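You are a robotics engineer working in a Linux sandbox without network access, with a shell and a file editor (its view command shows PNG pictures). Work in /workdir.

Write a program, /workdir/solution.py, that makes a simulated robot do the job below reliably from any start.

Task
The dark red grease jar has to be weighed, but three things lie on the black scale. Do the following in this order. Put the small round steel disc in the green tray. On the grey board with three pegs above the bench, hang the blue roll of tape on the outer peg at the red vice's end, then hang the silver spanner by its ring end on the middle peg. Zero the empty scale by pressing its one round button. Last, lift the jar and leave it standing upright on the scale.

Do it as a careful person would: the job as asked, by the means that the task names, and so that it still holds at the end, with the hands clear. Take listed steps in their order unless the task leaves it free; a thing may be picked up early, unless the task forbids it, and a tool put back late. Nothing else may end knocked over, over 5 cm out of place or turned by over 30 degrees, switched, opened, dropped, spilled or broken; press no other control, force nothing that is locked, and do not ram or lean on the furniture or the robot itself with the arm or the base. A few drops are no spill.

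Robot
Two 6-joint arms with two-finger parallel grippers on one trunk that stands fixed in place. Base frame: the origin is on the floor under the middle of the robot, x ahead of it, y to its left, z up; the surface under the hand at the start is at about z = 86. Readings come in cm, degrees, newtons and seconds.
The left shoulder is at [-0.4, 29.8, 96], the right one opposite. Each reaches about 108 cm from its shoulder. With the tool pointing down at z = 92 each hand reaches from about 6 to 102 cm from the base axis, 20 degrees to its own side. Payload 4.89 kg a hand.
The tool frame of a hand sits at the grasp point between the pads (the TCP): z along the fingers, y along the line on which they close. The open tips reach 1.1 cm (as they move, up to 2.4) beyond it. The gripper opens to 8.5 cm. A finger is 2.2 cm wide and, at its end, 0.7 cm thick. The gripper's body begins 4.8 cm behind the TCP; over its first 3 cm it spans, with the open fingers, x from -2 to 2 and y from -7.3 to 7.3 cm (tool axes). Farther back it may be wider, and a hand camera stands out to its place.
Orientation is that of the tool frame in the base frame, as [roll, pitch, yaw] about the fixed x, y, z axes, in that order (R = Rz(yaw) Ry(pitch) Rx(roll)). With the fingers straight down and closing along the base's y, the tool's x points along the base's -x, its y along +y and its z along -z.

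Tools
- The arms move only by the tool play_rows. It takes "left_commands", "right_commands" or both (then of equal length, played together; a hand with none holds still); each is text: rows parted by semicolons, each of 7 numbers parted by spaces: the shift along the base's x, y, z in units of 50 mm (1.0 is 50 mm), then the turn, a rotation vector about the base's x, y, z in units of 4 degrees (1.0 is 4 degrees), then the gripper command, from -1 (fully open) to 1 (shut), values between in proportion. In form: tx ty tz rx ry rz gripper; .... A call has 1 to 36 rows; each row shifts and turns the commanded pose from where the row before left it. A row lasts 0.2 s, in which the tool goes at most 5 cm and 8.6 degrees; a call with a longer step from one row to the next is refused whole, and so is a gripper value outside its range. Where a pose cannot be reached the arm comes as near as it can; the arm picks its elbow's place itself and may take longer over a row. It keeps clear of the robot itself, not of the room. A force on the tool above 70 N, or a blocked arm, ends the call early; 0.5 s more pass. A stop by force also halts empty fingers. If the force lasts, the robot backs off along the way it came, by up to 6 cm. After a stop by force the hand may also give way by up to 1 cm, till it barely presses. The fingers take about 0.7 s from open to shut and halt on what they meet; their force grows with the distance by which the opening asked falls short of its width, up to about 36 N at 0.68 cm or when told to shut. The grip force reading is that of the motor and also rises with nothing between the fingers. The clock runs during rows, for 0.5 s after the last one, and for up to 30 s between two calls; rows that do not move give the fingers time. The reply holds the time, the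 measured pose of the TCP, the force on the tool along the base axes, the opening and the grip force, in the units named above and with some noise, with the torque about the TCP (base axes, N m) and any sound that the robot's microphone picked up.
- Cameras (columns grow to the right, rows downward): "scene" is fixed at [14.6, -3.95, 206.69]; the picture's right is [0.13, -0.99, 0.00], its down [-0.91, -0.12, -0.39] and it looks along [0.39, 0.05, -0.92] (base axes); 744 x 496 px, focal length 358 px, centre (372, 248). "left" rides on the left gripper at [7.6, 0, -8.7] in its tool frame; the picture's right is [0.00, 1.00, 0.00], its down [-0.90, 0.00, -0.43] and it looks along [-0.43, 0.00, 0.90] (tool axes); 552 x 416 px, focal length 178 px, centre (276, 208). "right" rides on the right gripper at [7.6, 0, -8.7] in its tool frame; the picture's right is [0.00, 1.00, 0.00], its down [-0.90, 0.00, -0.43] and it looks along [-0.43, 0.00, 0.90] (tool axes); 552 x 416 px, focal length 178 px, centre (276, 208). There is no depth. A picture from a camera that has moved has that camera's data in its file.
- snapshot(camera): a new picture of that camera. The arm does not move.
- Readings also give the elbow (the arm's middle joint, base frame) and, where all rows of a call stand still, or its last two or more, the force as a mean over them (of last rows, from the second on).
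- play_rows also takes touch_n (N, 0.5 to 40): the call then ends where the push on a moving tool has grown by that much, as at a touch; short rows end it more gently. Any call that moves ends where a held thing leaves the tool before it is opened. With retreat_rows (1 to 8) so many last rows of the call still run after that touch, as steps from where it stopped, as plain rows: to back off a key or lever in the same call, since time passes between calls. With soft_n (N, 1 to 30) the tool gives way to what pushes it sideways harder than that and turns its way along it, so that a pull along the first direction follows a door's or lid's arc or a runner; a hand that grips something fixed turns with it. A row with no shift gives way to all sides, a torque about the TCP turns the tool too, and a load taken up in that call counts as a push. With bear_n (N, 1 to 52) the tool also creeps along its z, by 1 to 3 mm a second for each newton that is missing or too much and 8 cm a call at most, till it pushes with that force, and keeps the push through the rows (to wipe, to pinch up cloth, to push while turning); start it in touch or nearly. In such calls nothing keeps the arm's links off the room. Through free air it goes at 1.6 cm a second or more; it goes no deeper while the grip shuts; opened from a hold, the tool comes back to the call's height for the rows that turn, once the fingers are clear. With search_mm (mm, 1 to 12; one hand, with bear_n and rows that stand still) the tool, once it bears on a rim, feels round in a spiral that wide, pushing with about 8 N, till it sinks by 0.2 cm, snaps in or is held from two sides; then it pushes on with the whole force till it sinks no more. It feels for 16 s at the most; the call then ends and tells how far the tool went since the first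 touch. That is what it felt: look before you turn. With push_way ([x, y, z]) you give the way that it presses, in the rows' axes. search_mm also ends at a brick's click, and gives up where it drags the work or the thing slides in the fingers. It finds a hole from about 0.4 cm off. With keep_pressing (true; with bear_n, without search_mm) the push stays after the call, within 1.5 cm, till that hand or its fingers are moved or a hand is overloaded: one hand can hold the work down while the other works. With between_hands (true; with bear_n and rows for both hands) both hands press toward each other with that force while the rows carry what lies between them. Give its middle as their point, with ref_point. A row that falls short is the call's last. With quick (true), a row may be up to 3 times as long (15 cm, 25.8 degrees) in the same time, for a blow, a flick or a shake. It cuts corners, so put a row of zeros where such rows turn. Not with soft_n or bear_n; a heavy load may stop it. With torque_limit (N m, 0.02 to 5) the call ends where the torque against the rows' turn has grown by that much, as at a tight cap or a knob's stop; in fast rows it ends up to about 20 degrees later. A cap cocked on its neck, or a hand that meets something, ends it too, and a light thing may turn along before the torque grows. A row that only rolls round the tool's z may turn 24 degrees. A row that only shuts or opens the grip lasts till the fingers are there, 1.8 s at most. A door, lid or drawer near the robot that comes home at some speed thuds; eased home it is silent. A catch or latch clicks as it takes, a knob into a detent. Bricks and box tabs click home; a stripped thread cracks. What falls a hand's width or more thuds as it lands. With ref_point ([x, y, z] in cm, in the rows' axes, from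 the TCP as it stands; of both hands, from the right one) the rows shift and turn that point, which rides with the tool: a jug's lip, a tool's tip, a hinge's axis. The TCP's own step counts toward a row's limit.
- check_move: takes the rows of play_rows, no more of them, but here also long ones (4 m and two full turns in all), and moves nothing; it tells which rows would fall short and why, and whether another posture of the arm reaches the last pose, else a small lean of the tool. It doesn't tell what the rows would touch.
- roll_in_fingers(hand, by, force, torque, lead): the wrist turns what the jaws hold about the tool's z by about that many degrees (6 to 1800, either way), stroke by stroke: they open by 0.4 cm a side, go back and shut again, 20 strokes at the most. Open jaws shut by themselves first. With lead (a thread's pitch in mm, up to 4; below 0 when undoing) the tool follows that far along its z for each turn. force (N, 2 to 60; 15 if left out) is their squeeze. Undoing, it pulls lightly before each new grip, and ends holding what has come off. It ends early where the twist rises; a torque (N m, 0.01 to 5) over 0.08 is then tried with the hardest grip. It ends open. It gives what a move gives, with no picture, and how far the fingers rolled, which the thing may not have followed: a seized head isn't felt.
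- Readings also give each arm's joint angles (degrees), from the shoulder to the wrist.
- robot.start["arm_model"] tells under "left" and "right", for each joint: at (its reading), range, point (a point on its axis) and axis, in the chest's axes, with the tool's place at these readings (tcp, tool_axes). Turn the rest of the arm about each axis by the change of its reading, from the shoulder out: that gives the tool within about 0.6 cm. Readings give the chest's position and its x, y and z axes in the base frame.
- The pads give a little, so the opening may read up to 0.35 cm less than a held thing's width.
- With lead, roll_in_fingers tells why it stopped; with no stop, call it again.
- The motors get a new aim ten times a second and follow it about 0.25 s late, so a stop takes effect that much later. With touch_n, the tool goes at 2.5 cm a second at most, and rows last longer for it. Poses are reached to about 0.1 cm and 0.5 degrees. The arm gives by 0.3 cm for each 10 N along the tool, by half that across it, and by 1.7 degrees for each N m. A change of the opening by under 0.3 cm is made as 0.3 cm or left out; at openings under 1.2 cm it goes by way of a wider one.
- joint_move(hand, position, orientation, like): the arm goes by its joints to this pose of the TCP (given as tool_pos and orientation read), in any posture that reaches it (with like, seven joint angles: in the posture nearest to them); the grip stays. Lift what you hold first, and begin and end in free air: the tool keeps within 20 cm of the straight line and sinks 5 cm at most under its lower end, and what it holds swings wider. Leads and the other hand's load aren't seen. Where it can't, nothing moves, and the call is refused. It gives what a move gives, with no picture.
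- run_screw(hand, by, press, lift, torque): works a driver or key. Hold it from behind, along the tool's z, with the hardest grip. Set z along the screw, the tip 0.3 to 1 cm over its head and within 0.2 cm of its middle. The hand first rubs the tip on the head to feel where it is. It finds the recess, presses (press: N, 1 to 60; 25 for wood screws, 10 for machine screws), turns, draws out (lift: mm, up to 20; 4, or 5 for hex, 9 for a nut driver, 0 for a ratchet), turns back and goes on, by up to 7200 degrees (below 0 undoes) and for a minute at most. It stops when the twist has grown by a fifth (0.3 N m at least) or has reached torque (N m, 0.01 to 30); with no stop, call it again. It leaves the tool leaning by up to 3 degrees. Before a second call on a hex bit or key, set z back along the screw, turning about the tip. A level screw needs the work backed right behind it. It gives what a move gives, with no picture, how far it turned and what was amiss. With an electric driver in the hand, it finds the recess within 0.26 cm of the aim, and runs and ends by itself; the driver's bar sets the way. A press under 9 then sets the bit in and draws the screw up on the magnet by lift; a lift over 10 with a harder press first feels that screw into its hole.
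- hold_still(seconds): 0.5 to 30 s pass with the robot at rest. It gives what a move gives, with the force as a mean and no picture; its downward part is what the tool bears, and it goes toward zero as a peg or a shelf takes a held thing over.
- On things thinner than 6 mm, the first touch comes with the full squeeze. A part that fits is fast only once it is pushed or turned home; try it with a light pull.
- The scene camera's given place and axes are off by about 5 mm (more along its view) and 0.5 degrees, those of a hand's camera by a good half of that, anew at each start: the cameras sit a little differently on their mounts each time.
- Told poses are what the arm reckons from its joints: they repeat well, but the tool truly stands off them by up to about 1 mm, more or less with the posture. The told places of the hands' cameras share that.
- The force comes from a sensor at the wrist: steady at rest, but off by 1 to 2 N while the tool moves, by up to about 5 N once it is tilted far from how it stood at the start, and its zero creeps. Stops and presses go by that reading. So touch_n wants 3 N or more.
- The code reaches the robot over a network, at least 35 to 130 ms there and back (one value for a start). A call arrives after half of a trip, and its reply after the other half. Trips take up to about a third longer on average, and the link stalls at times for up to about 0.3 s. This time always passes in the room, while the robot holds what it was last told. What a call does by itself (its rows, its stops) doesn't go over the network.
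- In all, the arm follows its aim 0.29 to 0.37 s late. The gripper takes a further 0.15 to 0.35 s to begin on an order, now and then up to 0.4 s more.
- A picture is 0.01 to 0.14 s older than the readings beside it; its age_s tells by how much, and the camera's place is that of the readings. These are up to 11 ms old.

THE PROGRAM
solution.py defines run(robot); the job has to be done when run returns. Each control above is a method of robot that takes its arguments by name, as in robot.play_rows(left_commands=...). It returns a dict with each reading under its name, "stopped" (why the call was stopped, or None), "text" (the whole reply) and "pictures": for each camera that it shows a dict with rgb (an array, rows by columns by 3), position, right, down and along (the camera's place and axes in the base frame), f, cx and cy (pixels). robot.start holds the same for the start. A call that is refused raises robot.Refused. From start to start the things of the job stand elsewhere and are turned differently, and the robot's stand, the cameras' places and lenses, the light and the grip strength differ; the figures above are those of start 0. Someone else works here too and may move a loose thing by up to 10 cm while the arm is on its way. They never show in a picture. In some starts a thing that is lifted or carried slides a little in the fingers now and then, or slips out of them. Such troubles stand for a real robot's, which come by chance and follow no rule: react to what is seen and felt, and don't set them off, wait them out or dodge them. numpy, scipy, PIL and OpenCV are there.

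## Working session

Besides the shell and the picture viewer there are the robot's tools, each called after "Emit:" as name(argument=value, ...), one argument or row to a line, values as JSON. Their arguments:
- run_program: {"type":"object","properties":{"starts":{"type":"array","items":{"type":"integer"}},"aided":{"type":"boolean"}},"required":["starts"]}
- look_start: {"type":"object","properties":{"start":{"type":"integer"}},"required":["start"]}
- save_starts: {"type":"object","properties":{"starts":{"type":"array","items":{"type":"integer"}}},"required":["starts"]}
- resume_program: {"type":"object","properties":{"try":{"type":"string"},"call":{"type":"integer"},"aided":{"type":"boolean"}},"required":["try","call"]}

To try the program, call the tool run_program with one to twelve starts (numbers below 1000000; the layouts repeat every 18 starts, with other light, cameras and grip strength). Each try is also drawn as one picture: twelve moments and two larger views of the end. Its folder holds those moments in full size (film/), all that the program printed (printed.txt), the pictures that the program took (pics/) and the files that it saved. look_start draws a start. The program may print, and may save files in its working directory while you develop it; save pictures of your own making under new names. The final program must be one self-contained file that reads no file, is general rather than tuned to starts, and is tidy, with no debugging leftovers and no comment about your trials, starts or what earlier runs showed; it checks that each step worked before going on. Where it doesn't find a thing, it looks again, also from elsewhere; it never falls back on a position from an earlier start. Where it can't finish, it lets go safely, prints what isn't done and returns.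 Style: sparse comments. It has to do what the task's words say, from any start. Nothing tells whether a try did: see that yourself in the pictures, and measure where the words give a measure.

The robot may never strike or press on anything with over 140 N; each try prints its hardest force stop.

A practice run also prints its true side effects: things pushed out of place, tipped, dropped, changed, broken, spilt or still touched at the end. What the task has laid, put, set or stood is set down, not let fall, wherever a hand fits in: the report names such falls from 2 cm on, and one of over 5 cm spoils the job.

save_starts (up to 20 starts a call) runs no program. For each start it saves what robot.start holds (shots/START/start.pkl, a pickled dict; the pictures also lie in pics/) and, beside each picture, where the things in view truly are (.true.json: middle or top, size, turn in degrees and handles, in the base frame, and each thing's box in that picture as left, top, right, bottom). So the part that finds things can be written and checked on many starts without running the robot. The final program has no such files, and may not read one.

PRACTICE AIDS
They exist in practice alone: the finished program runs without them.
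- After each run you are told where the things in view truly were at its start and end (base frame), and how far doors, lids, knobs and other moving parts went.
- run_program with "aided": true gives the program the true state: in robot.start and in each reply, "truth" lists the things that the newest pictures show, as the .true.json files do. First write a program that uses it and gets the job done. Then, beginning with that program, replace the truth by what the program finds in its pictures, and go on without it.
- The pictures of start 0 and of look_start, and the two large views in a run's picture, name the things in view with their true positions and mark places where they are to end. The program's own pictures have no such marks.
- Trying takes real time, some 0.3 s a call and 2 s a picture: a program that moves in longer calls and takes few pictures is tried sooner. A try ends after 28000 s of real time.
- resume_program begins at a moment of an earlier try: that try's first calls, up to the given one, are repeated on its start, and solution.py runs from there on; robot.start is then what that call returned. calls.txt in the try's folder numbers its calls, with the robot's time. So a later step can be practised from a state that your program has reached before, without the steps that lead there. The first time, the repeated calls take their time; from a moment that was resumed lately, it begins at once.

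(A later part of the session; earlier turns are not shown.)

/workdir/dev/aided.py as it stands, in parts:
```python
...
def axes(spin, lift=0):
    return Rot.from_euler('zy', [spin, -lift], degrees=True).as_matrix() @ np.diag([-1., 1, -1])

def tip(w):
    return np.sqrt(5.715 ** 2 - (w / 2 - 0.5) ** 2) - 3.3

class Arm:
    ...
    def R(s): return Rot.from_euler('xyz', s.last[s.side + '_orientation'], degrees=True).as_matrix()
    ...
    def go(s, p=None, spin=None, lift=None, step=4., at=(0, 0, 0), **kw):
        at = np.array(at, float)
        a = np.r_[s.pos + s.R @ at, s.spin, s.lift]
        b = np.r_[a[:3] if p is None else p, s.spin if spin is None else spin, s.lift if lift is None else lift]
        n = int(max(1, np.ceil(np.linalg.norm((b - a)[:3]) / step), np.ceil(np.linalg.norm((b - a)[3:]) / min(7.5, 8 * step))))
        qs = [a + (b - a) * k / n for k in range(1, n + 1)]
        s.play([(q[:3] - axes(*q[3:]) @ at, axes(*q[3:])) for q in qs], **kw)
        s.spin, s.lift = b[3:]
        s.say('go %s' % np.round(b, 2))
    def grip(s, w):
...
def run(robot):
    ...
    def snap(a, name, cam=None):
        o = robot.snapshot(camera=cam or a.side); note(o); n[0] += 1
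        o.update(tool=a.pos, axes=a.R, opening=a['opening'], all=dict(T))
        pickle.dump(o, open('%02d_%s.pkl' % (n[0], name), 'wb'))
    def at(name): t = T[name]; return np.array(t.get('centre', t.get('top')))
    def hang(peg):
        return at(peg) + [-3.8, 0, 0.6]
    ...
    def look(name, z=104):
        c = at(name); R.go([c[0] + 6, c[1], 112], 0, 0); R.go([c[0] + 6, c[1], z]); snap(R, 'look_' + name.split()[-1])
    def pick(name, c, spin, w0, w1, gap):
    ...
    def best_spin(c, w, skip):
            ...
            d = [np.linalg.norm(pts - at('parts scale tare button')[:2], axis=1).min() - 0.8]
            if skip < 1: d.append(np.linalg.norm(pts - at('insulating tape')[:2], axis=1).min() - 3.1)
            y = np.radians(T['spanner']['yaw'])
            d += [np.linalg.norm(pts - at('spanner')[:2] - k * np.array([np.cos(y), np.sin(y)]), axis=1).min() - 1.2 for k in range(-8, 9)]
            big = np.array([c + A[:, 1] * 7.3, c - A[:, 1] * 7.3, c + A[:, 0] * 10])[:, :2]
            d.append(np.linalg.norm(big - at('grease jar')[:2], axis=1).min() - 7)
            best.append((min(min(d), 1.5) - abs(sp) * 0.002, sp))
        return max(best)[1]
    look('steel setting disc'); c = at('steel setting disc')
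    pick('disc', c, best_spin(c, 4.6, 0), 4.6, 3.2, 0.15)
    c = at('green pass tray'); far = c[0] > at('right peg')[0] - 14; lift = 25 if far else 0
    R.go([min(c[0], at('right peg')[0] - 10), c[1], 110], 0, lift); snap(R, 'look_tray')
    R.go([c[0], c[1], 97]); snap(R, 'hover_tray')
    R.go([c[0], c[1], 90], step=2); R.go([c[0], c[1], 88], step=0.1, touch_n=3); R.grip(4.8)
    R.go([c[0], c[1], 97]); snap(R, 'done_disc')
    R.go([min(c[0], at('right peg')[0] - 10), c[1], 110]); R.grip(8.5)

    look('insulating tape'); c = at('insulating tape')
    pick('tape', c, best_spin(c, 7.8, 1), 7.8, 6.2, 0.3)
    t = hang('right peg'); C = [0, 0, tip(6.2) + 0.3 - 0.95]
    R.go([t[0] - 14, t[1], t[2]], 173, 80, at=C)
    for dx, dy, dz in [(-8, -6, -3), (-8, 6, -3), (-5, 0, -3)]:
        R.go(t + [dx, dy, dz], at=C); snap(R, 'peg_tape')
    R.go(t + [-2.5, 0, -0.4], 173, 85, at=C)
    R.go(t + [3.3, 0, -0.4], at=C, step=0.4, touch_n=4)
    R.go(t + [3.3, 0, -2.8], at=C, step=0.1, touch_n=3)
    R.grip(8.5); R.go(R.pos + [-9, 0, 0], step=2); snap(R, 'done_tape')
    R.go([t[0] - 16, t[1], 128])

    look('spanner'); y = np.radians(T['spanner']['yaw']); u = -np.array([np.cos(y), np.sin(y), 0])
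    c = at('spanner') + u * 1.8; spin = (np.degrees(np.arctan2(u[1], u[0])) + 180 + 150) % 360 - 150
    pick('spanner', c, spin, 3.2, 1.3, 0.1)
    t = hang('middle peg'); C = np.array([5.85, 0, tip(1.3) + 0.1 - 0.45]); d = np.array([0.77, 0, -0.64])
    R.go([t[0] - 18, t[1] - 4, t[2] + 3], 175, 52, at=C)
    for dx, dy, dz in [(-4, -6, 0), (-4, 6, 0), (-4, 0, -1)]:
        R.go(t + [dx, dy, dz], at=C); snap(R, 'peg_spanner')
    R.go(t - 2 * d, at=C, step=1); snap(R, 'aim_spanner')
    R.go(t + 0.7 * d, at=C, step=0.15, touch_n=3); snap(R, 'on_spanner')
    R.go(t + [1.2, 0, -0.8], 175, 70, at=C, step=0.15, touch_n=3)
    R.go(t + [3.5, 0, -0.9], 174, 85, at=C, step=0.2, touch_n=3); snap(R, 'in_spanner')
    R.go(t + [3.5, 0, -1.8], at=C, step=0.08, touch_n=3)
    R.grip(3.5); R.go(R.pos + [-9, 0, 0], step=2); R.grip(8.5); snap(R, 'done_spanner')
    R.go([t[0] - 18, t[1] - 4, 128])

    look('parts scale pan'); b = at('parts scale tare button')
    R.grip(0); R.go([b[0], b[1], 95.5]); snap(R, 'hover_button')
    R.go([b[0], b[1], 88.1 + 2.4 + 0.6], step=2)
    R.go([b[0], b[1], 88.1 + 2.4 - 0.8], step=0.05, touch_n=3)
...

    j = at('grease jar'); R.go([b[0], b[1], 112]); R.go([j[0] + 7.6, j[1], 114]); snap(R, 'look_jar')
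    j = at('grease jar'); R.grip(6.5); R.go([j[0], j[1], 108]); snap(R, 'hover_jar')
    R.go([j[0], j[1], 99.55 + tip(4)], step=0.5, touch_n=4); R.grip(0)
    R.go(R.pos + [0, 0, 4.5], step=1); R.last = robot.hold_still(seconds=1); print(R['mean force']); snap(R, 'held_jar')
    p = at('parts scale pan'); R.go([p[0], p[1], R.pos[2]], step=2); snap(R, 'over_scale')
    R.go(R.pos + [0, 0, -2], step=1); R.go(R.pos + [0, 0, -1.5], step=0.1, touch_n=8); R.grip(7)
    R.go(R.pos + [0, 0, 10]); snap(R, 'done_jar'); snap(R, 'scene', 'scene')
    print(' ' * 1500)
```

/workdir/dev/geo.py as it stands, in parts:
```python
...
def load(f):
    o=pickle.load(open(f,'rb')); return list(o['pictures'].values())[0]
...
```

View /tmp/v.png

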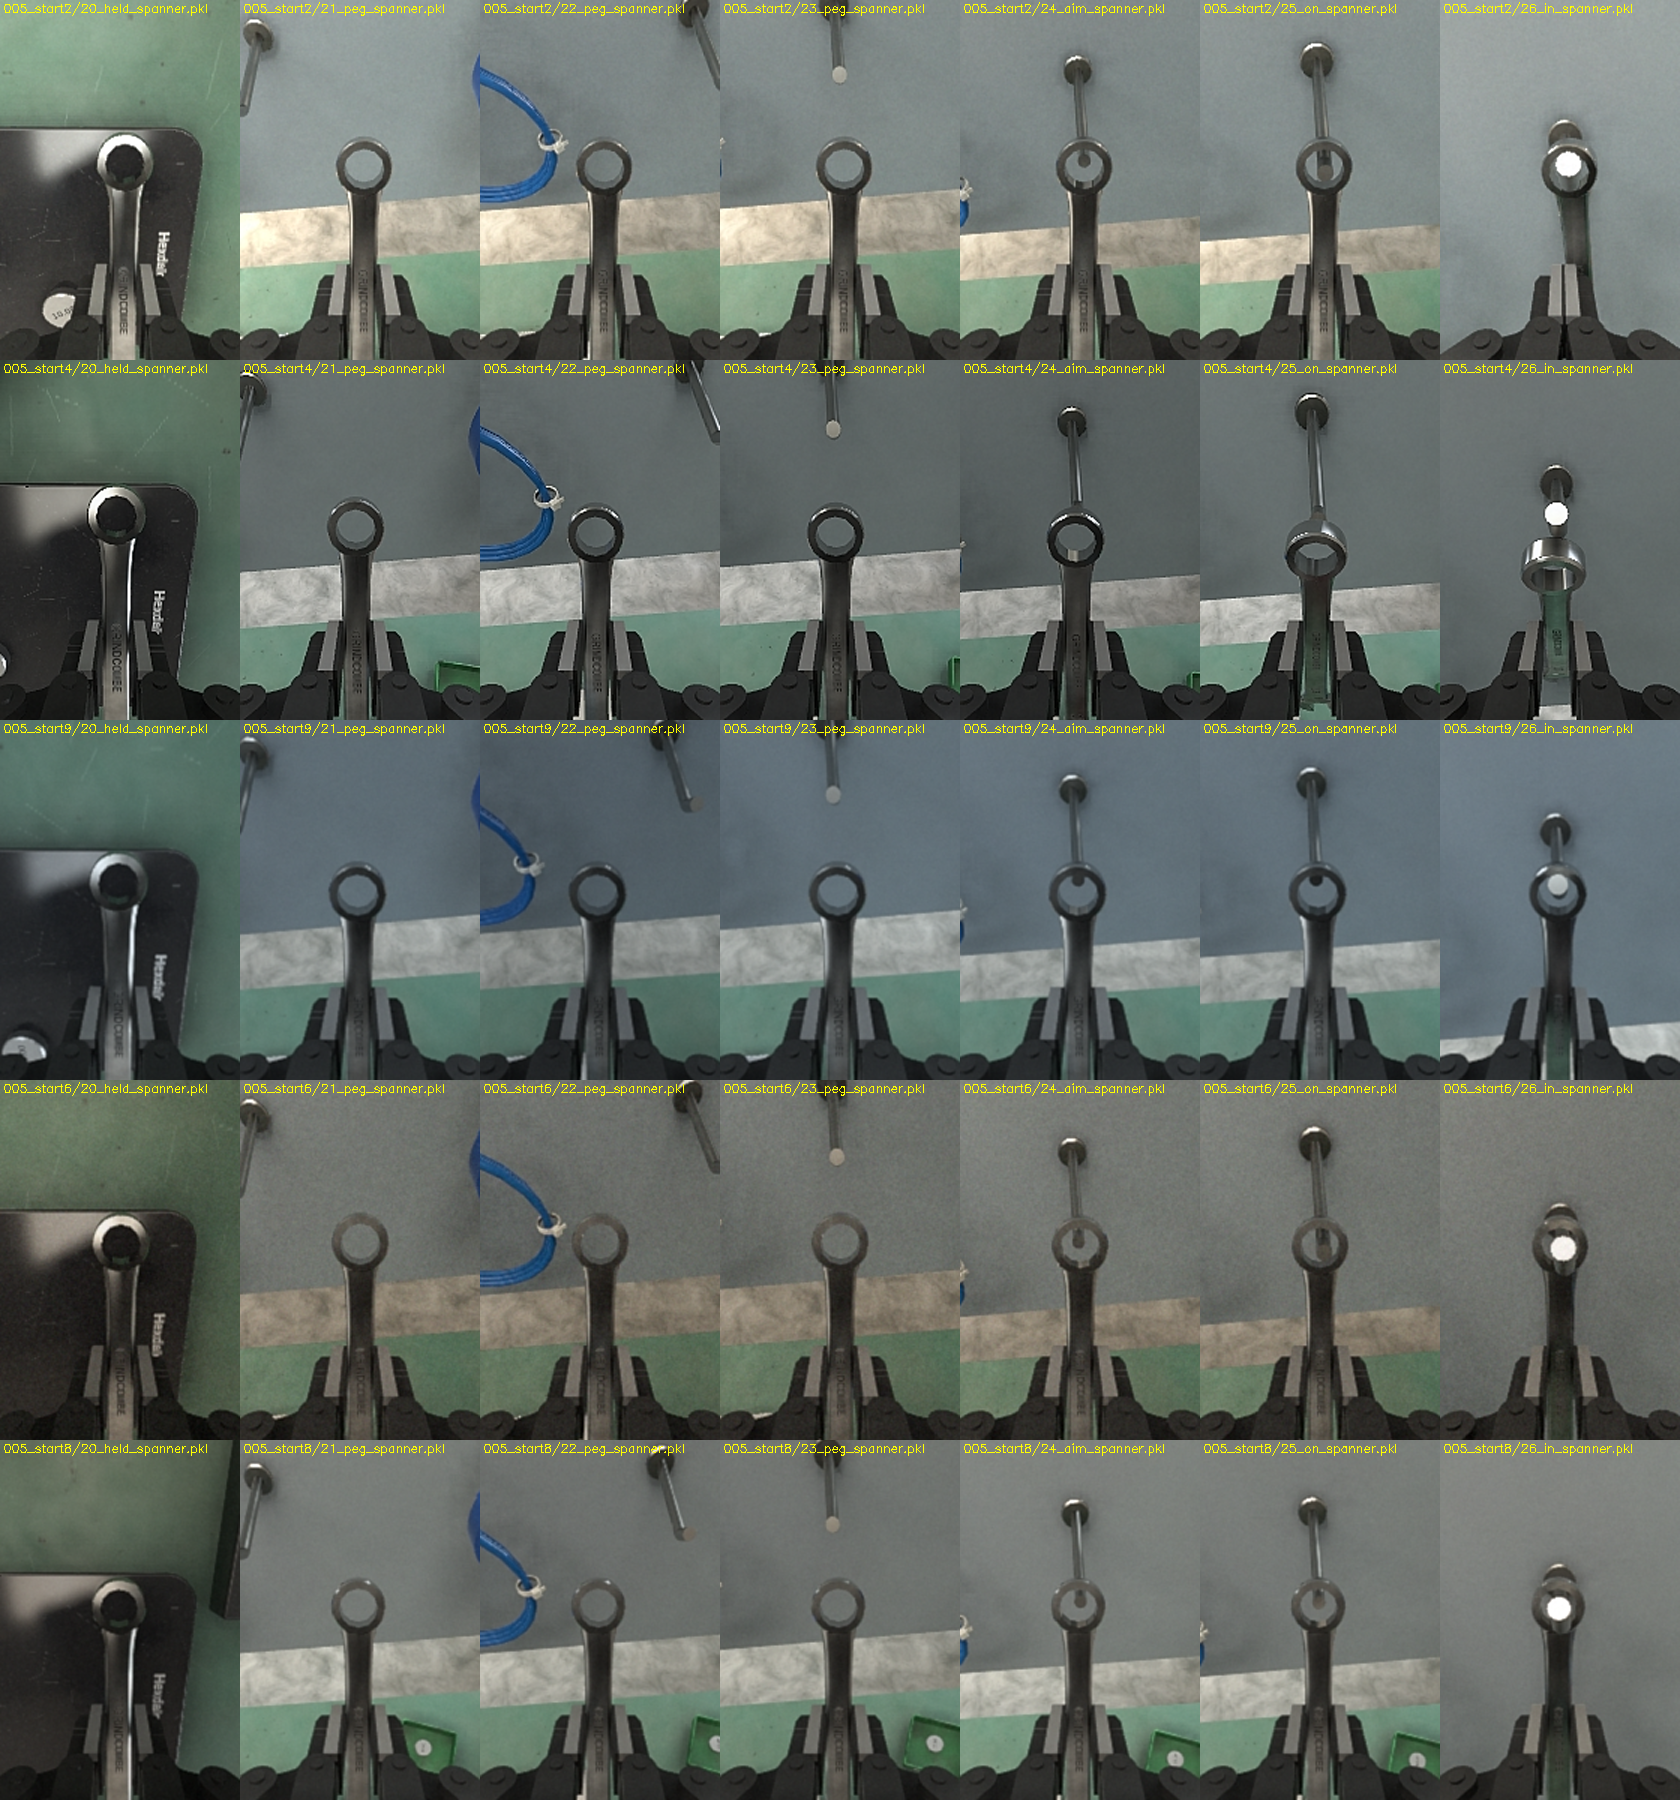

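```bash
cd /workdir; python3 -c "
import pickle,glob
for f in sorted(glob.glob('runs/005_start2/*.pkl'))[3:9]:
    o=pickle.load(open(f,'rb')); print(f[-20:],o['tool'],o['all']['steel setting disc']['centre'], 'steel setting disc' in [t['name'] for t in o['truth']])
"; sed 's/the force on the tool changed.*//; s/  */ /g' runs/005_start2/printed.txt | sed -n '9,16p' | cut -c1-150
python3 - <<'EOF'
s=open('/workdir/dev/aided.py').read()
s=s.replace("""        s.spin, s.lift = b[3:]
""","""        s.spin, s.lift = min(qs + [a], key=lambda q: Rot.from_matrix(axes(*q[3:]) @ s.R.T).magnitude())[3:]
""")
s=s.replace("at('spanner') + u * 1.8","at('spanner') + u * 0.35").replace("[5.85, 0, tip(1.3) + 0.1 - 0.45]","[7.3, 0, tip(1.3) - 0.45]").replace("3.2, 1.3, 0.1)","3.2, 1.3, 0.0)")
s=s.replace("""    R.go(t + 0.7 * d, at=C, step=0.15, touch_n=3); snap(R, 'on_spanner')
    R.go(t + [1.2, 0, -0.8], 175, 70, at=C, step=0.15, touch_n=3)
    R.go(t + [3.5, 0, -0.9], 174, 85""","""    R.go(t + 0.9 * d, at=C, step=0.15, touch_n=3); snap(R, 'on_spanner')
    R.go(t + [1.15, 0, -0.82], 175, 70, at=C, step=0.15, touch_n=3)
    R.go(t + [1.7, 0, -0.9], 174, 85, at=C, step=0.15, touch_n=3)
    R.go(t + [3.5, 0, -0.9], 174, 85""")
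# re-pick after a slip or a move, from the true place
s=s.replace("""    look('steel setting disc'); c = at('steel setting disc')
    pick('disc', c, best_spin(c, 4.6, 0), 4.6, 3.2, 0.15)
""","""    for k in range(3):
        look('steel setting disc'); c = at('steel setting disc')
        pick('disc', c, best_spin(c, 4.6, 0), 4.6, 3.2, 0.1)
        if R['opening'] > 1: break
""").replace("""    look('insulating tape'); c = at('insulating tape')
    pick('tape', c, best_spin(c, 7.8, 1), 7.8, 6.2, 0.3)
""","""    for k in range(3):
        look('insulating tape'); c = at('insulating tape')
        pick('tape', c, best_spin(c, 7.8, 1), 7.8, 6.2, 0.15)
        if R['opening'] > 1: break
""").replace("tip(6.2) + 0.3 - 0.95","tip(6.2) + 0.15 - 0.95")
a=s.index("    look('spanner');"); b=s.index("    t = hang('middle peg')")
s=s[:a]+"    for k in range(3):\n"+''.join('    '+l+'\n' for l in s[a:b].splitlines())+"        if R['opening'] > 1: break\n"+s[b:]
s=s.replace("print(' ' * 1500)","print('.' + ' ' * 3000 + '.')")
open('/workdir/dev/aided.py','w').write(s)
EOF
cp dev/aided.py solution.py
```

```text
start2/04_survey.pkl [ 62.03   8.06 117.96] [27.1, -12.9, 88.3] True
rt2/05_look_disc.pkl [ 33.11 -12.9  103.98] [27.1, -12.9, 88.3] True
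t2/06_hover_disc.pkl [ 27.08 -12.94  95.52] [28.5, -13.2, 88.3] True
rt2/07_held_disc.pkl [ 27.11 -12.93  95.29] [32.5, -13.9, 88.3] True
rt2/08_look_tray.pkl [ 61.18 -10.64 109.95] [32.5, -13.9, 88.3] True
t2/09_hover_tray.pkl [ 61.1  -10.68  97.02] [32.5, -13.9, 88.3] True
 24.5 grip [27.12, -12.88, 103.99] j6 31.7 F [0.3, -0.4, 0.3] op 4.64 0.1 
 25.8 go [ 27.1 -12.9 95.5 0. 0. ] [27.08, -12.94, 95.52] j6 32.1 F [0.2, 0.2, 0.4] op 4.64 0.0 
 27.1 go [ 27.1 -12.9 90.52 0. 0. ] [27.14, -12.9, 90.5] j6 32.1 F [0.1, -0.3, 1.2] op 4.61 0.1 
 29.2 go [ 27.1 -12.9 89.62 0. 0. ] [27.15, -12.9, 89.93] j6 32.1 F [0.5, 0.0, 1.1] op 4.64 0.0 stopped in row 8 (right hand): 
 30.1 go [ 27.15 -12.9 90.26 0. 0. ] [27.13, -12.91, 90.25] j6 32.4 F [0.3, -0.1, 0.1] op 4.64 0.1 
 31.6 grip [27.13, -12.91, 90.25] j6 32.4 F [0.0, 0.0, 0.0] op 0.0 32.6 
 33.1 go [ 27.13 -12.91 95.25 0. 0. ] [27.11, -12.93, 95.29] j6 31.6 F [-0.3, 0.3, 0.5] op 0.0 32.6 
 34.7 go [ 27.1 -12.9 110. 0. 0. ] [27.09, -12.93, 110.0] j6 32.2 F [0.6, -0.5, 0.4] op 0.0 33.4 
```

Emit:
run_program(
  starts=[10,12,13,14,15,17],
  aided=true,
)

```text
start 10: the program ran to its end; ended at 208 s after 131 calls; force stops 1, the hardest at 104 N; side effects: none; picture: runs/006_start10/film.png
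truly, at the start (base frame, cm): steel setting disc middle [41.1, -14.8, 88.3], turned 57.0 degrees; green pass tray middle [86.4, -20.6, 87.5], turned 0.0 degrees; insulating tape middle [42.7, -6.8, 88.7], turned -60.0 degrees; right peg top [98.0, -12.0, 132.3], turned -90.0 degrees; spanner middle [53.4, -10.0, 88.2], turned -90.0 degrees; middle peg top [98.0, 4.0, 132.3], turned -90.0 degrees; parts scale tare button middle [38.5, -15.5, 87.9], slid to -0.0 (shut 0.0, open 0.2); grease jar middle [45.2, 32.9, 93.5], turned -68.0 degrees; parts scale pan top [48.9, -10.0, 87.8], turned -90.0 degrees
truly, at the end (base frame, cm): steel setting disc middle [87.3, -20.9, 86.9], turned 55.0 degrees; green pass tray middle [86.4, -20.6, 87.5], turned 0.0 degrees; insulating tape middle [97.8, -12.0, 130.6], turned 90.0 degrees; right peg top [98.0, -12.0, 132.3], turned -90.0 degrees; spanner middle [95.5, 3.8, 124.1], turned -128.0 degrees; middle peg top [98.0, 4.0, 132.3], turned -90.0 degrees; parts scale tare button middle [38.5, -15.5, 87.9], slid to -0.0 (shut 0.0, open 0.2); grease jar middle [48.8, -10.1, 95.3], turned -68.0 degrees; parts scale pan top [48.9, -10.0, 87.8], turned -90.0 degrees; parts scale middle [47.1, -10.0, 86.9], turned -90.0 degrees; gauge plunger middle [75.0, 1.0, 98.5], slid to -0.0 (shut 0.0, open 4.0); blue rag middle [59.9, -34.5, 86.3], its own corners [[54.0, -29.5, 86.1], [53.9, -30.1, 86.3], [54.1, -30.1, 86.5], [54.4, -29.6, 86.6]], 27% lying open
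truly, parts that move: parts scale tare button slides from 0 (shut) to 2 (open) mm: -0 at the start, -0 to 2 on the way, -0 at the end; gauge plunger slides from 0 (shut) to 40 (open) mm: -0 at the start, -0 to -0 on the way, -0 at the end; vice jaw slides from 0 (shut) to 80 (open) mm: -0 at the start, -0 to -0 on the way, -0 at the end; vice screw bar turns from 0 (shut) to 200 (open) degrees: -0 at the start, -0 to -0 on the way, -0 at the end; throttle knob turns from -90 (shut) to 90 (open) degrees: 90 at the start, 90 to 90 on the way, 90 at the end; hand valve lever turns from -20 (shut) to 20 (open) degrees: -20 at the start, -20 to -20 on the way, -20 at the end; test cylinder rod slides from 0 (shut) to 60 (open) mm: 0 at the start, 0 to 0 on the way, 0 at the end
                                                                                                                                                                                                                                                                                                                                                                                                                                                                                                                                                                                                                                                                                                                                                                                                                                                                                                                                                                                                                                                                                                                                                                                                                                                                                                                                                                                                                                                                                                                                                                                                                                                                              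                                                                                                                                                                                                                                                                                                                                                                                                                                                                                                                                                                                                                                                                                                                                                                                                                                                                                                                    .

start 12: the program ran to its end; ended at 198 s after 131 calls; force stops 0; side effects: none; picture: runs/006_start12/film.png
truly, at the start (base frame, cm): steel setting disc middle [30.5, -16.8, 88.3], turned -14.0 degrees; green pass tray middle [45.4, -32.9, 87.5], turned -90.0 degrees; insulating tape middle [32.3, -6.2, 88.7], turned -96.0 degrees; right peg top [98.0, -12.0, 132.3], turned -90.0 degrees; spanner middle [45.2, -9.7, 88.2], turned -99.0 degrees; middle peg top [98.0, 4.0, 132.3], turned -90.0 degrees; parts scale tare button middle [27.8, -15.5, 87.9], slid to -0.0 (shut 0.0, open 0.2); grease jar middle [31.8, 18.5, 93.5], turned 86.0 degrees; parts scale pan top [38.2, -10.0, 87.8], turned -90.0 degrees; blue rag middle [59.9, -34.4, 86.3], its own corners [[54.0, -29.5, 86.1], [53.9, -30.0, 86.3], [54.1, -30.1, 86.5], [54.4, -29.6, 86.6]], 27% lying open;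 parts scale middle [36.4, -10.0, 86.9], turned -90.0 degrees; gauge plunger middle [75.0, 1.0, 98.5], slid to -0.0 (shut 0.0, open 4.0)
truly, at the end (base frame, cm): steel setting disc middle [45.4, -32.9, 86.9], turned -4.0 degrees; green pass tray middle [45.4, -32.9, 87.5], turned -90.0 degrees; insulating tape middle [29.4, -7.8, 88.8], turned -107.0 degrees; right peg top [98.0, -12.0, 132.3], turned -90.0 degrees; spanner middle [97.8, 3.8, 124.0], turned -130.0 degrees; middle peg top [98.0, 4.0, 132.3], turned -90.0 degrees; parts scale tare button middle [27.8, -15.5, 87.9], slid to -0.0 (shut 0.0, open 0.2); grease jar middle [36.4, -10.6, 96.3], turned 82.0 degrees; parts scale pan top [38.2, -10.0, 87.8], turned -90.0 degrees; parts scale middle [36.4, -10.0, 86.9], turned -90.0 degrees; gauge plunger middle [75.0, 1.0, 98.5], slid to -0.0 (shut 0.0, open 4.0); blue rag middle [59.9, -34.4, 86.3], its own corners [[54.0, -29.5, 86.1], [53.9, -30.0, 86.3], [54.1, -30.1, 86.5], [54.4, -29.6, 86.6]], 27% lying open
truly, parts that move: parts scale tare button slides from 0 (shut) to 2 (open) mm: -0 at the start, -0 to 2 on the way, -0 at the end; gauge plunger slides from 0 (shut) to 40 (open) mm: -0 at the start, -0 to -0 on the way, -0 at the end; vice jaw slides from 0 (shut) to 80 (open) mm: -0 at the start, -0 to -0 on the way, -0 at the end; vice screw bar turns from 0 (shut) to 200 (open) degrees: -0 at the start, -0 to -0 on the way, -0 at the end; throttle knob turns from -90 (shut) to 90 (open) degrees: 90 at the start, 90 to 90 on the way, 90 at the end; hand valve lever turns from -20 (shut) to 20 (open) degrees: -20 at the start, -20 to -20 on the way, -20 at the end; test cylinder rod slides from 0 (shut) to 60 (open) mm: 0 at the start,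 0 to 0 on the way, 0 at the end
                                                                                                                                                                                                                                                                                                                                                                                                                                                                                                                                                                                                                                                                                                                                                                                                                                                                                                                                                                                                                                                                                                                                                                                                                                                                                                                                                                                                                                                                                                                                                                                                                                                                                                                                                                                                                                                                                                                                                                                                                                                                                                                                                                                                                                                                                                                                                                                                                                                               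                                                                                                                                   .

start 13: the program ran to its end; ended at 216 s after 144 calls; force stops 0; side effects: none; picture: runs/006_start13/film.png
truly, at the start (base frame, cm): steel setting disc middle [43.5, -20.6, 88.3], turned 71.0 degrees; green pass tray middle [70.6, -16.4, 87.5], turned 159.0 degrees; insulating tape middle [41.8, -9.8, 88.7], turned 173.0 degrees; right peg top [93.0, -17.0, 132.3], turned -90.0 degrees; spanner middle [52.9, -13.4, 88.2], turned 110.0 degrees; middle peg top [93.0, -1.0, 132.3], turned -90.0 degrees; parts scale tare button middle [37.2, -20.5, 87.9], slid to -0.0 (shut 0.0, open 0.2); grease jar middle [44.2, 17.3, 93.5], turned -2.0 degrees; parts scale pan top [47.6, -15.0, 87.8], turned -90.0 degrees
truly, at the end (base frame, cm): steel setting disc middle [70.6, -16.5, 86.9], turned 71.0 degrees; green pass tray middle [70.6, -16.4, 87.5], turned 159.0 degrees; insulating tape middle [92.6, -17.0, 130.6], turned -87.0 degrees; right peg top [93.0, -17.0, 132.3], turned -90.0 degrees; spanner middle [92.6, -1.2, 124.0], turned -124.0 degrees; middle peg top [93.0, -1.0, 132.3], turned -90.0 degrees; parts scale tare button middle [37.2, -20.5, 87.9], slid to -0.0 (shut 0.0, open 0.2); grease jar middle [47.6, -15.0, 95.3], turned -2.0 degrees; parts scale pan top [47.6, -15.0, 87.8], turned -90.0 degrees; parts scale middle [45.8, -15.0, 86.9], turned -90.0 degrees; gauge plunger middle [70.0, -4.0, 98.5], slid to -0.0 (shut 0.0, open 4.0); blue rag middle [54.9, -39.5, 86.3], its own corners [[49.0, -34.5, 86.1], [48.9, -35.1, 86.3], [49.1, -35.1, 86.5], [49.4, -34.6, 86.6]], 27% lying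 open
truly, parts that move: parts scale tare button slides from 0 (shut) to 2 (open) mm: -0 at the start, -0 to 2 on the way, -0 at the end; gauge plunger slides from 0 (shut) to 40 (open) mm: -0 at the start, -0 to -0 on the way, -0 at the end; vice jaw slides from 0 (shut) to 80 (open) mm: -0 at the start, -0 to -0 on the way, -0 at the end; throttle knob turns from -90 (shut) to 90 (open) degrees: 90 at the start, 90 to 90 on the way, 90 at the end; hand valve lever turns from -20 (shut) to 20 (open) degrees: -20 at the start, -20 to -20 on the way, -20 at the end; test cylinder rod slides from 0 (shut) to 60 (open) mm: 0 at the start, 0 to 0 on the way, 0 at the end; vice screw bar turns from 0 (shut) to 200 (open) degrees: -0 at the start, -0 to -0 on the way, -0 at the end
                                                                                                                                                                                                                                                                                                                                                                                                                                                                                                                                                                                                                                                                                                                                                                                                                                                                                                                                                                                                                                                                                                                                                                                                                                                                                                                                                                                                                                                                                                                                                                                                                                                                        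                                                                                                                                                                                                                                                                                                                                                                                                                                                                                                                                                                                                                                                                                                                                                                                                                                                                                                                          .

start 14: the program ran to its end; ended at 210 s after 144 calls; force stops 0; side effects: none; picture: runs/006_start14/film.png
truly, at the start (base frame, cm): steel setting disc middle [49.3, -13.5, 88.3], turned -91.0 degrees; green pass tray middle [91.8, -17.8, 87.5], turned 180.0 degrees; insulating tape middle [48.5, -6.0, 88.7], turned 99.0 degrees; right peg top [98.0, -12.0, 132.3], turned -90.0 degrees; spanner middle [56.6, -11.8, 88.2], turned 98.0 degrees; middle peg top [98.0, 4.0, 132.3], turned -90.0 degrees; parts scale tare button middle [39.9, -15.5, 87.9], slid to -0.0 (shut 0.0, open 0.2); grease jar middle [36.4, 15.2, 93.5], turned 33.0 degrees; parts scale pan top [50.3, -10.0, 87.8], turned -90.0 degrees
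truly, at the end (base frame, cm): steel setting disc middle [92.4, -17.8, 86.9], turned -91.0 degrees; green pass tray middle [91.8, -17.8, 87.5], turned 180.0 degrees; insulating tape middle [97.6, -12.0, 130.6], turned -91.0 degrees; right peg top [98.0, -12.0, 132.3], turned -90.0 degrees; spanner middle [97.7, 3.8, 124.0], turned -130.0 degrees; middle peg top [98.0, 4.0, 132.3], turned -90.0 degrees; parts scale tare button middle [39.9, -15.5, 87.9], slid to -0.0 (shut 0.0, open 0.2); grease jar middle [50.4, -10.0, 95.3], turned 32.0 degrees; parts scale pan top [50.3, -10.0, 87.8], turned -90.0 degrees; parts scale middle [48.5, -10.0, 86.9], turned -90.0 degrees; gauge plunger middle [75.0, 1.0, 98.5], slid to -0.0 (shut 0.0, open 4.0); blue rag middle [59.9, -34.5, 86.3], its own corners [[54.0, -29.5, 86.1], [53.9, -30.1, 86.3], [54.1, -30.1, 86.5], [54.4, -29.6, 86.6]], 27% lying open
truly, parts that move: parts scale tare button slides from 0 (shut) to 2 (open) mm: -0 at the start, -0 to 2 on the way, -0 at the end; gauge plunger slides from 0 (shut) to 40 (open) mm: -0 at the start, -0 to -0 on the way, -0 at the end; vice jaw slides from 0 (shut) to 80 (open) mm: -0 at the start, -0 to -0 on the way, -0 at the end; vice screw bar turns from 0 (shut) to 200 (open) degrees: -0 at the start, -0 to -0 on the way, -0 at the end; throttle knob turns from -90 (shut) to 90 (open) degrees: 90 at the start, 90 to 90 on the way, 90 at the end; hand valve lever turns from -20 (shut) to 20 (open) degrees: -20 at the start, -20 to -20 on the way, -20 at the end; test cylinder rod slides from 0 (shut) to 60 (open) mm: 0 at the start, 0 to 0 on the way, 0 at the end
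                                                                                                                                                                                                                                                                                                                                                                                                                                                                                                                                                                                                                                                                                                                                                                                                                                                                                                                                                                                                                                                                                                                                                                                                                                                                                                                                                                                                                                                                                                                                                                                                                                                                                                                                                                                                                                                                                                                                                                                                                                                                                                                                                                                                                                                                                                                                                                                                                                                                                                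                                                                                                  .

start 15: the program ran to its end; ended at 207 s after 131 calls; force stops 0; side effects: grease jar was let fall 2 cm into its place; picture: runs/006_start15/film.png
truly, at the start (base frame, cm): steel setting disc middle [48.7, -17.0, 88.3], turned 13.0 degrees; green pass tray middle [92.2, -7.6, 87.5], turned 165.0 degrees; insulating tape middle [43.8, -6.2, 88.7], turned -85.0 degrees; right peg top [93.0, -12.0, 132.3], turned -90.0 degrees; spanner middle [53.9, -10.0, 88.2], turned -90.0 degrees; middle peg top [93.0, 4.0, 132.3], turned -90.0 degrees; parts scale tare button middle [39.0, -15.5, 87.9], slid to -0.0 (shut 0.0, open 0.2); grease jar middle [47.8, 19.1, 93.5], turned 176.0 degrees; parts scale pan top [49.4, -10.0, 87.8], turned -90.0 degrees
truly, at the end (base frame, cm): steel setting disc middle [92.7, -7.7, 86.9], turned 14.0 degrees; green pass tray middle [92.2, -7.6, 87.5], turned 165.0 degrees; insulating tape middle [92.6, -12.1, 130.6], turned 89.0 degrees; right peg top [93.0, -12.0, 132.3], turned -90.0 degrees; spanner middle [92.5, 3.8, 124.0], turned -128.0 degrees; middle peg top [93.0, 4.0, 132.3], turned -90.0 degrees; parts scale tare button middle [39.0, -15.5, 87.9], slid to -0.0 (shut 0.0, open 0.2); grease jar middle [47.7, 17.5, 93.5], turned 174.0 degrees; parts scale pan top [49.4, -10.0, 87.8], turned -90.0 degrees; parts scale middle [47.6, -10.0, 86.9], turned -90.0 degrees; gauge plunger middle [70.0, 1.0, 98.5], slid to -0.0 (shut 0.0, open 4.0); blue rag middle [54.9, -34.5, 86.3], its own corners [[49.0, -29.5, 86.1], [48.9, -30.1, 86.3], [49.1, -30.1, 86.5], [49.4, -29.6, 86.6]], 27% lying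 open
truly, parts that move: parts scale tare button slides from 0 (shut) to 2 (open) mm: -0 at the start, -0 to 2 on the way, -0 at the end; gauge plunger slides from 0 (shut) to 40 (open) mm: -0 at the start, -0 to -0 on the way, -0 at the end; vice jaw slides from 0 (shut) to 80 (open) mm: -0 at the start, -0 to -0 on the way, -0 at the end; vice screw bar turns from 0 (shut) to 200 (open) degrees: -0 at the start, -0 to -0 on the way, -0 at the end; throttle knob turns from -90 (shut) to 90 (open) degrees: 90 at the start, 90 to 90 on the way, 90 at the end; hand valve lever turns from -20 (shut) to 20 (open) degrees: -20 at the start, -20 to -20 on the way, -20 at the end; test cylinder rod slides from 0 (shut) to 60 (open) mm: 0 at the start, 0 to 0 on the way, 0 at the end
                                                                                                                                                                                                                                                                                                                                                                                                                                                                                                                                                                                                                                                                                                                                                                                                                                                                                                                                                                                                                                                                                                                                                                                                                                                                                                                                                                                                                                                                                                                                                                                                                                                                        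                                                                                                                                                                                                                                                                                                                                                                                                                                                                                                                                                                                                                                                                                                                                                                                                                                                                                                                          .

start 17: the program ran to its end; ended at 205 s after 130 calls; force stops 0; side effects: none; picture: runs/006_start17/film.png
truly, at the start (base frame, cm): steel setting disc middle [36.4, -14.0, 88.3], turned -90.0 degrees; green pass tray middle [76.6, -14.8, 87.5], turned 10.0 degrees; insulating tape middle [36.3, -7.3, 88.7], turned -174.0 degrees; right peg top [98.0, -12.0, 132.3], turned -90.0 degrees; spanner middle [46.9, -10.9, 88.2], turned -83.0 degrees; middle peg top [98.0, 4.0, 132.3], turned -90.0 degrees; parts scale tare button middle [29.5, -15.5, 87.9], slid to -0.0 (shut 0.0, open 0.2); grease jar middle [43.7, 15.0, 93.5], turned 75.0 degrees; parts scale pan top [39.9, -10.0, 87.8], turned -90.0 degrees
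truly, at the end (base frame, cm): steel setting disc middle [76.6, -14.8, 86.9], turned -150.0 degrees; green pass tray middle [76.6, -14.8, 87.5], turned 10.0 degrees; insulating tape middle [97.6, -12.0, 130.6], turned -15.0 degrees; right peg top [98.0, -12.0, 132.3], turned -90.0 degrees; spanner middle [97.6, 3.8, 124.0], turned -125.0 degrees; middle peg top [98.0, 4.0, 132.3], turned -90.0 degrees; parts scale tare button middle [29.5, -15.5, 87.9], slid to -0.0 (shut 0.0, open 0.2); grease jar middle [40.0, -9.9, 95.3], turned 75.0 degrees; parts scale pan top [39.9, -10.0, 87.8], turned -90.0 degrees; parts scale middle [38.1, -10.0, 86.9], turned -90.0 degrees; gauge plunger middle [75.0, 1.0, 98.5], slid to -0.0 (shut 0.0, open 4.0); blue rag middle [59.9, -34.5, 86.3], its own corners [[54.0, -29.5, 86.1], [53.9, -30.1, 86.3], [54.1, -30.1, 86.5], [54.4, -29.6, 86.6]], 27% lying open
truly, parts that move: parts scale tare button slides from 0 (shut) to 2 (open) mm: -0 at the start, -0 to 2 on the way, -0 at the end; gauge plunger slides from 0 (shut) to 40 (open) mm: -0 at the start, -0 to -0 on the way, -0 at the end; vice jaw slides from 0 (shut) to 80 (open) mm: -0 at the start, -0 to -0 on the way, -0 at the end; vice screw bar turns from 0 (shut) to 200 (open) degrees: -0 at the start, -0 to -0 on the way, -0 at the end; throttle knob turns from -90 (shut) to 90 (open) degrees: 90 at the start, 90 to 90 on the way, 90 at the end; hand valve lever turns from -20 (shut) to 20 (open) degrees: -20 at the start, -20 to -20 on the way, -20 at the end; test cylinder rod slides from 0 (shut) to 60 (open) mm: 0 at the start, 0 to 0 on the way, 0 at the end
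                                                                                                                                                                                                                                                                                                                                                                                                                                                                                                                                                                                                                                                                                                                                                                                                                                                                                                                                                                                                                                                                                                                                                                                                                                                                                                                                                                                                                                                                                                                                                                                                                                                                                                                                                                                                                                                                                                                                                                                                                                                                                                                                                                                                                                                                                                                                                                                                                                                                                                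                                                                                                  .
```

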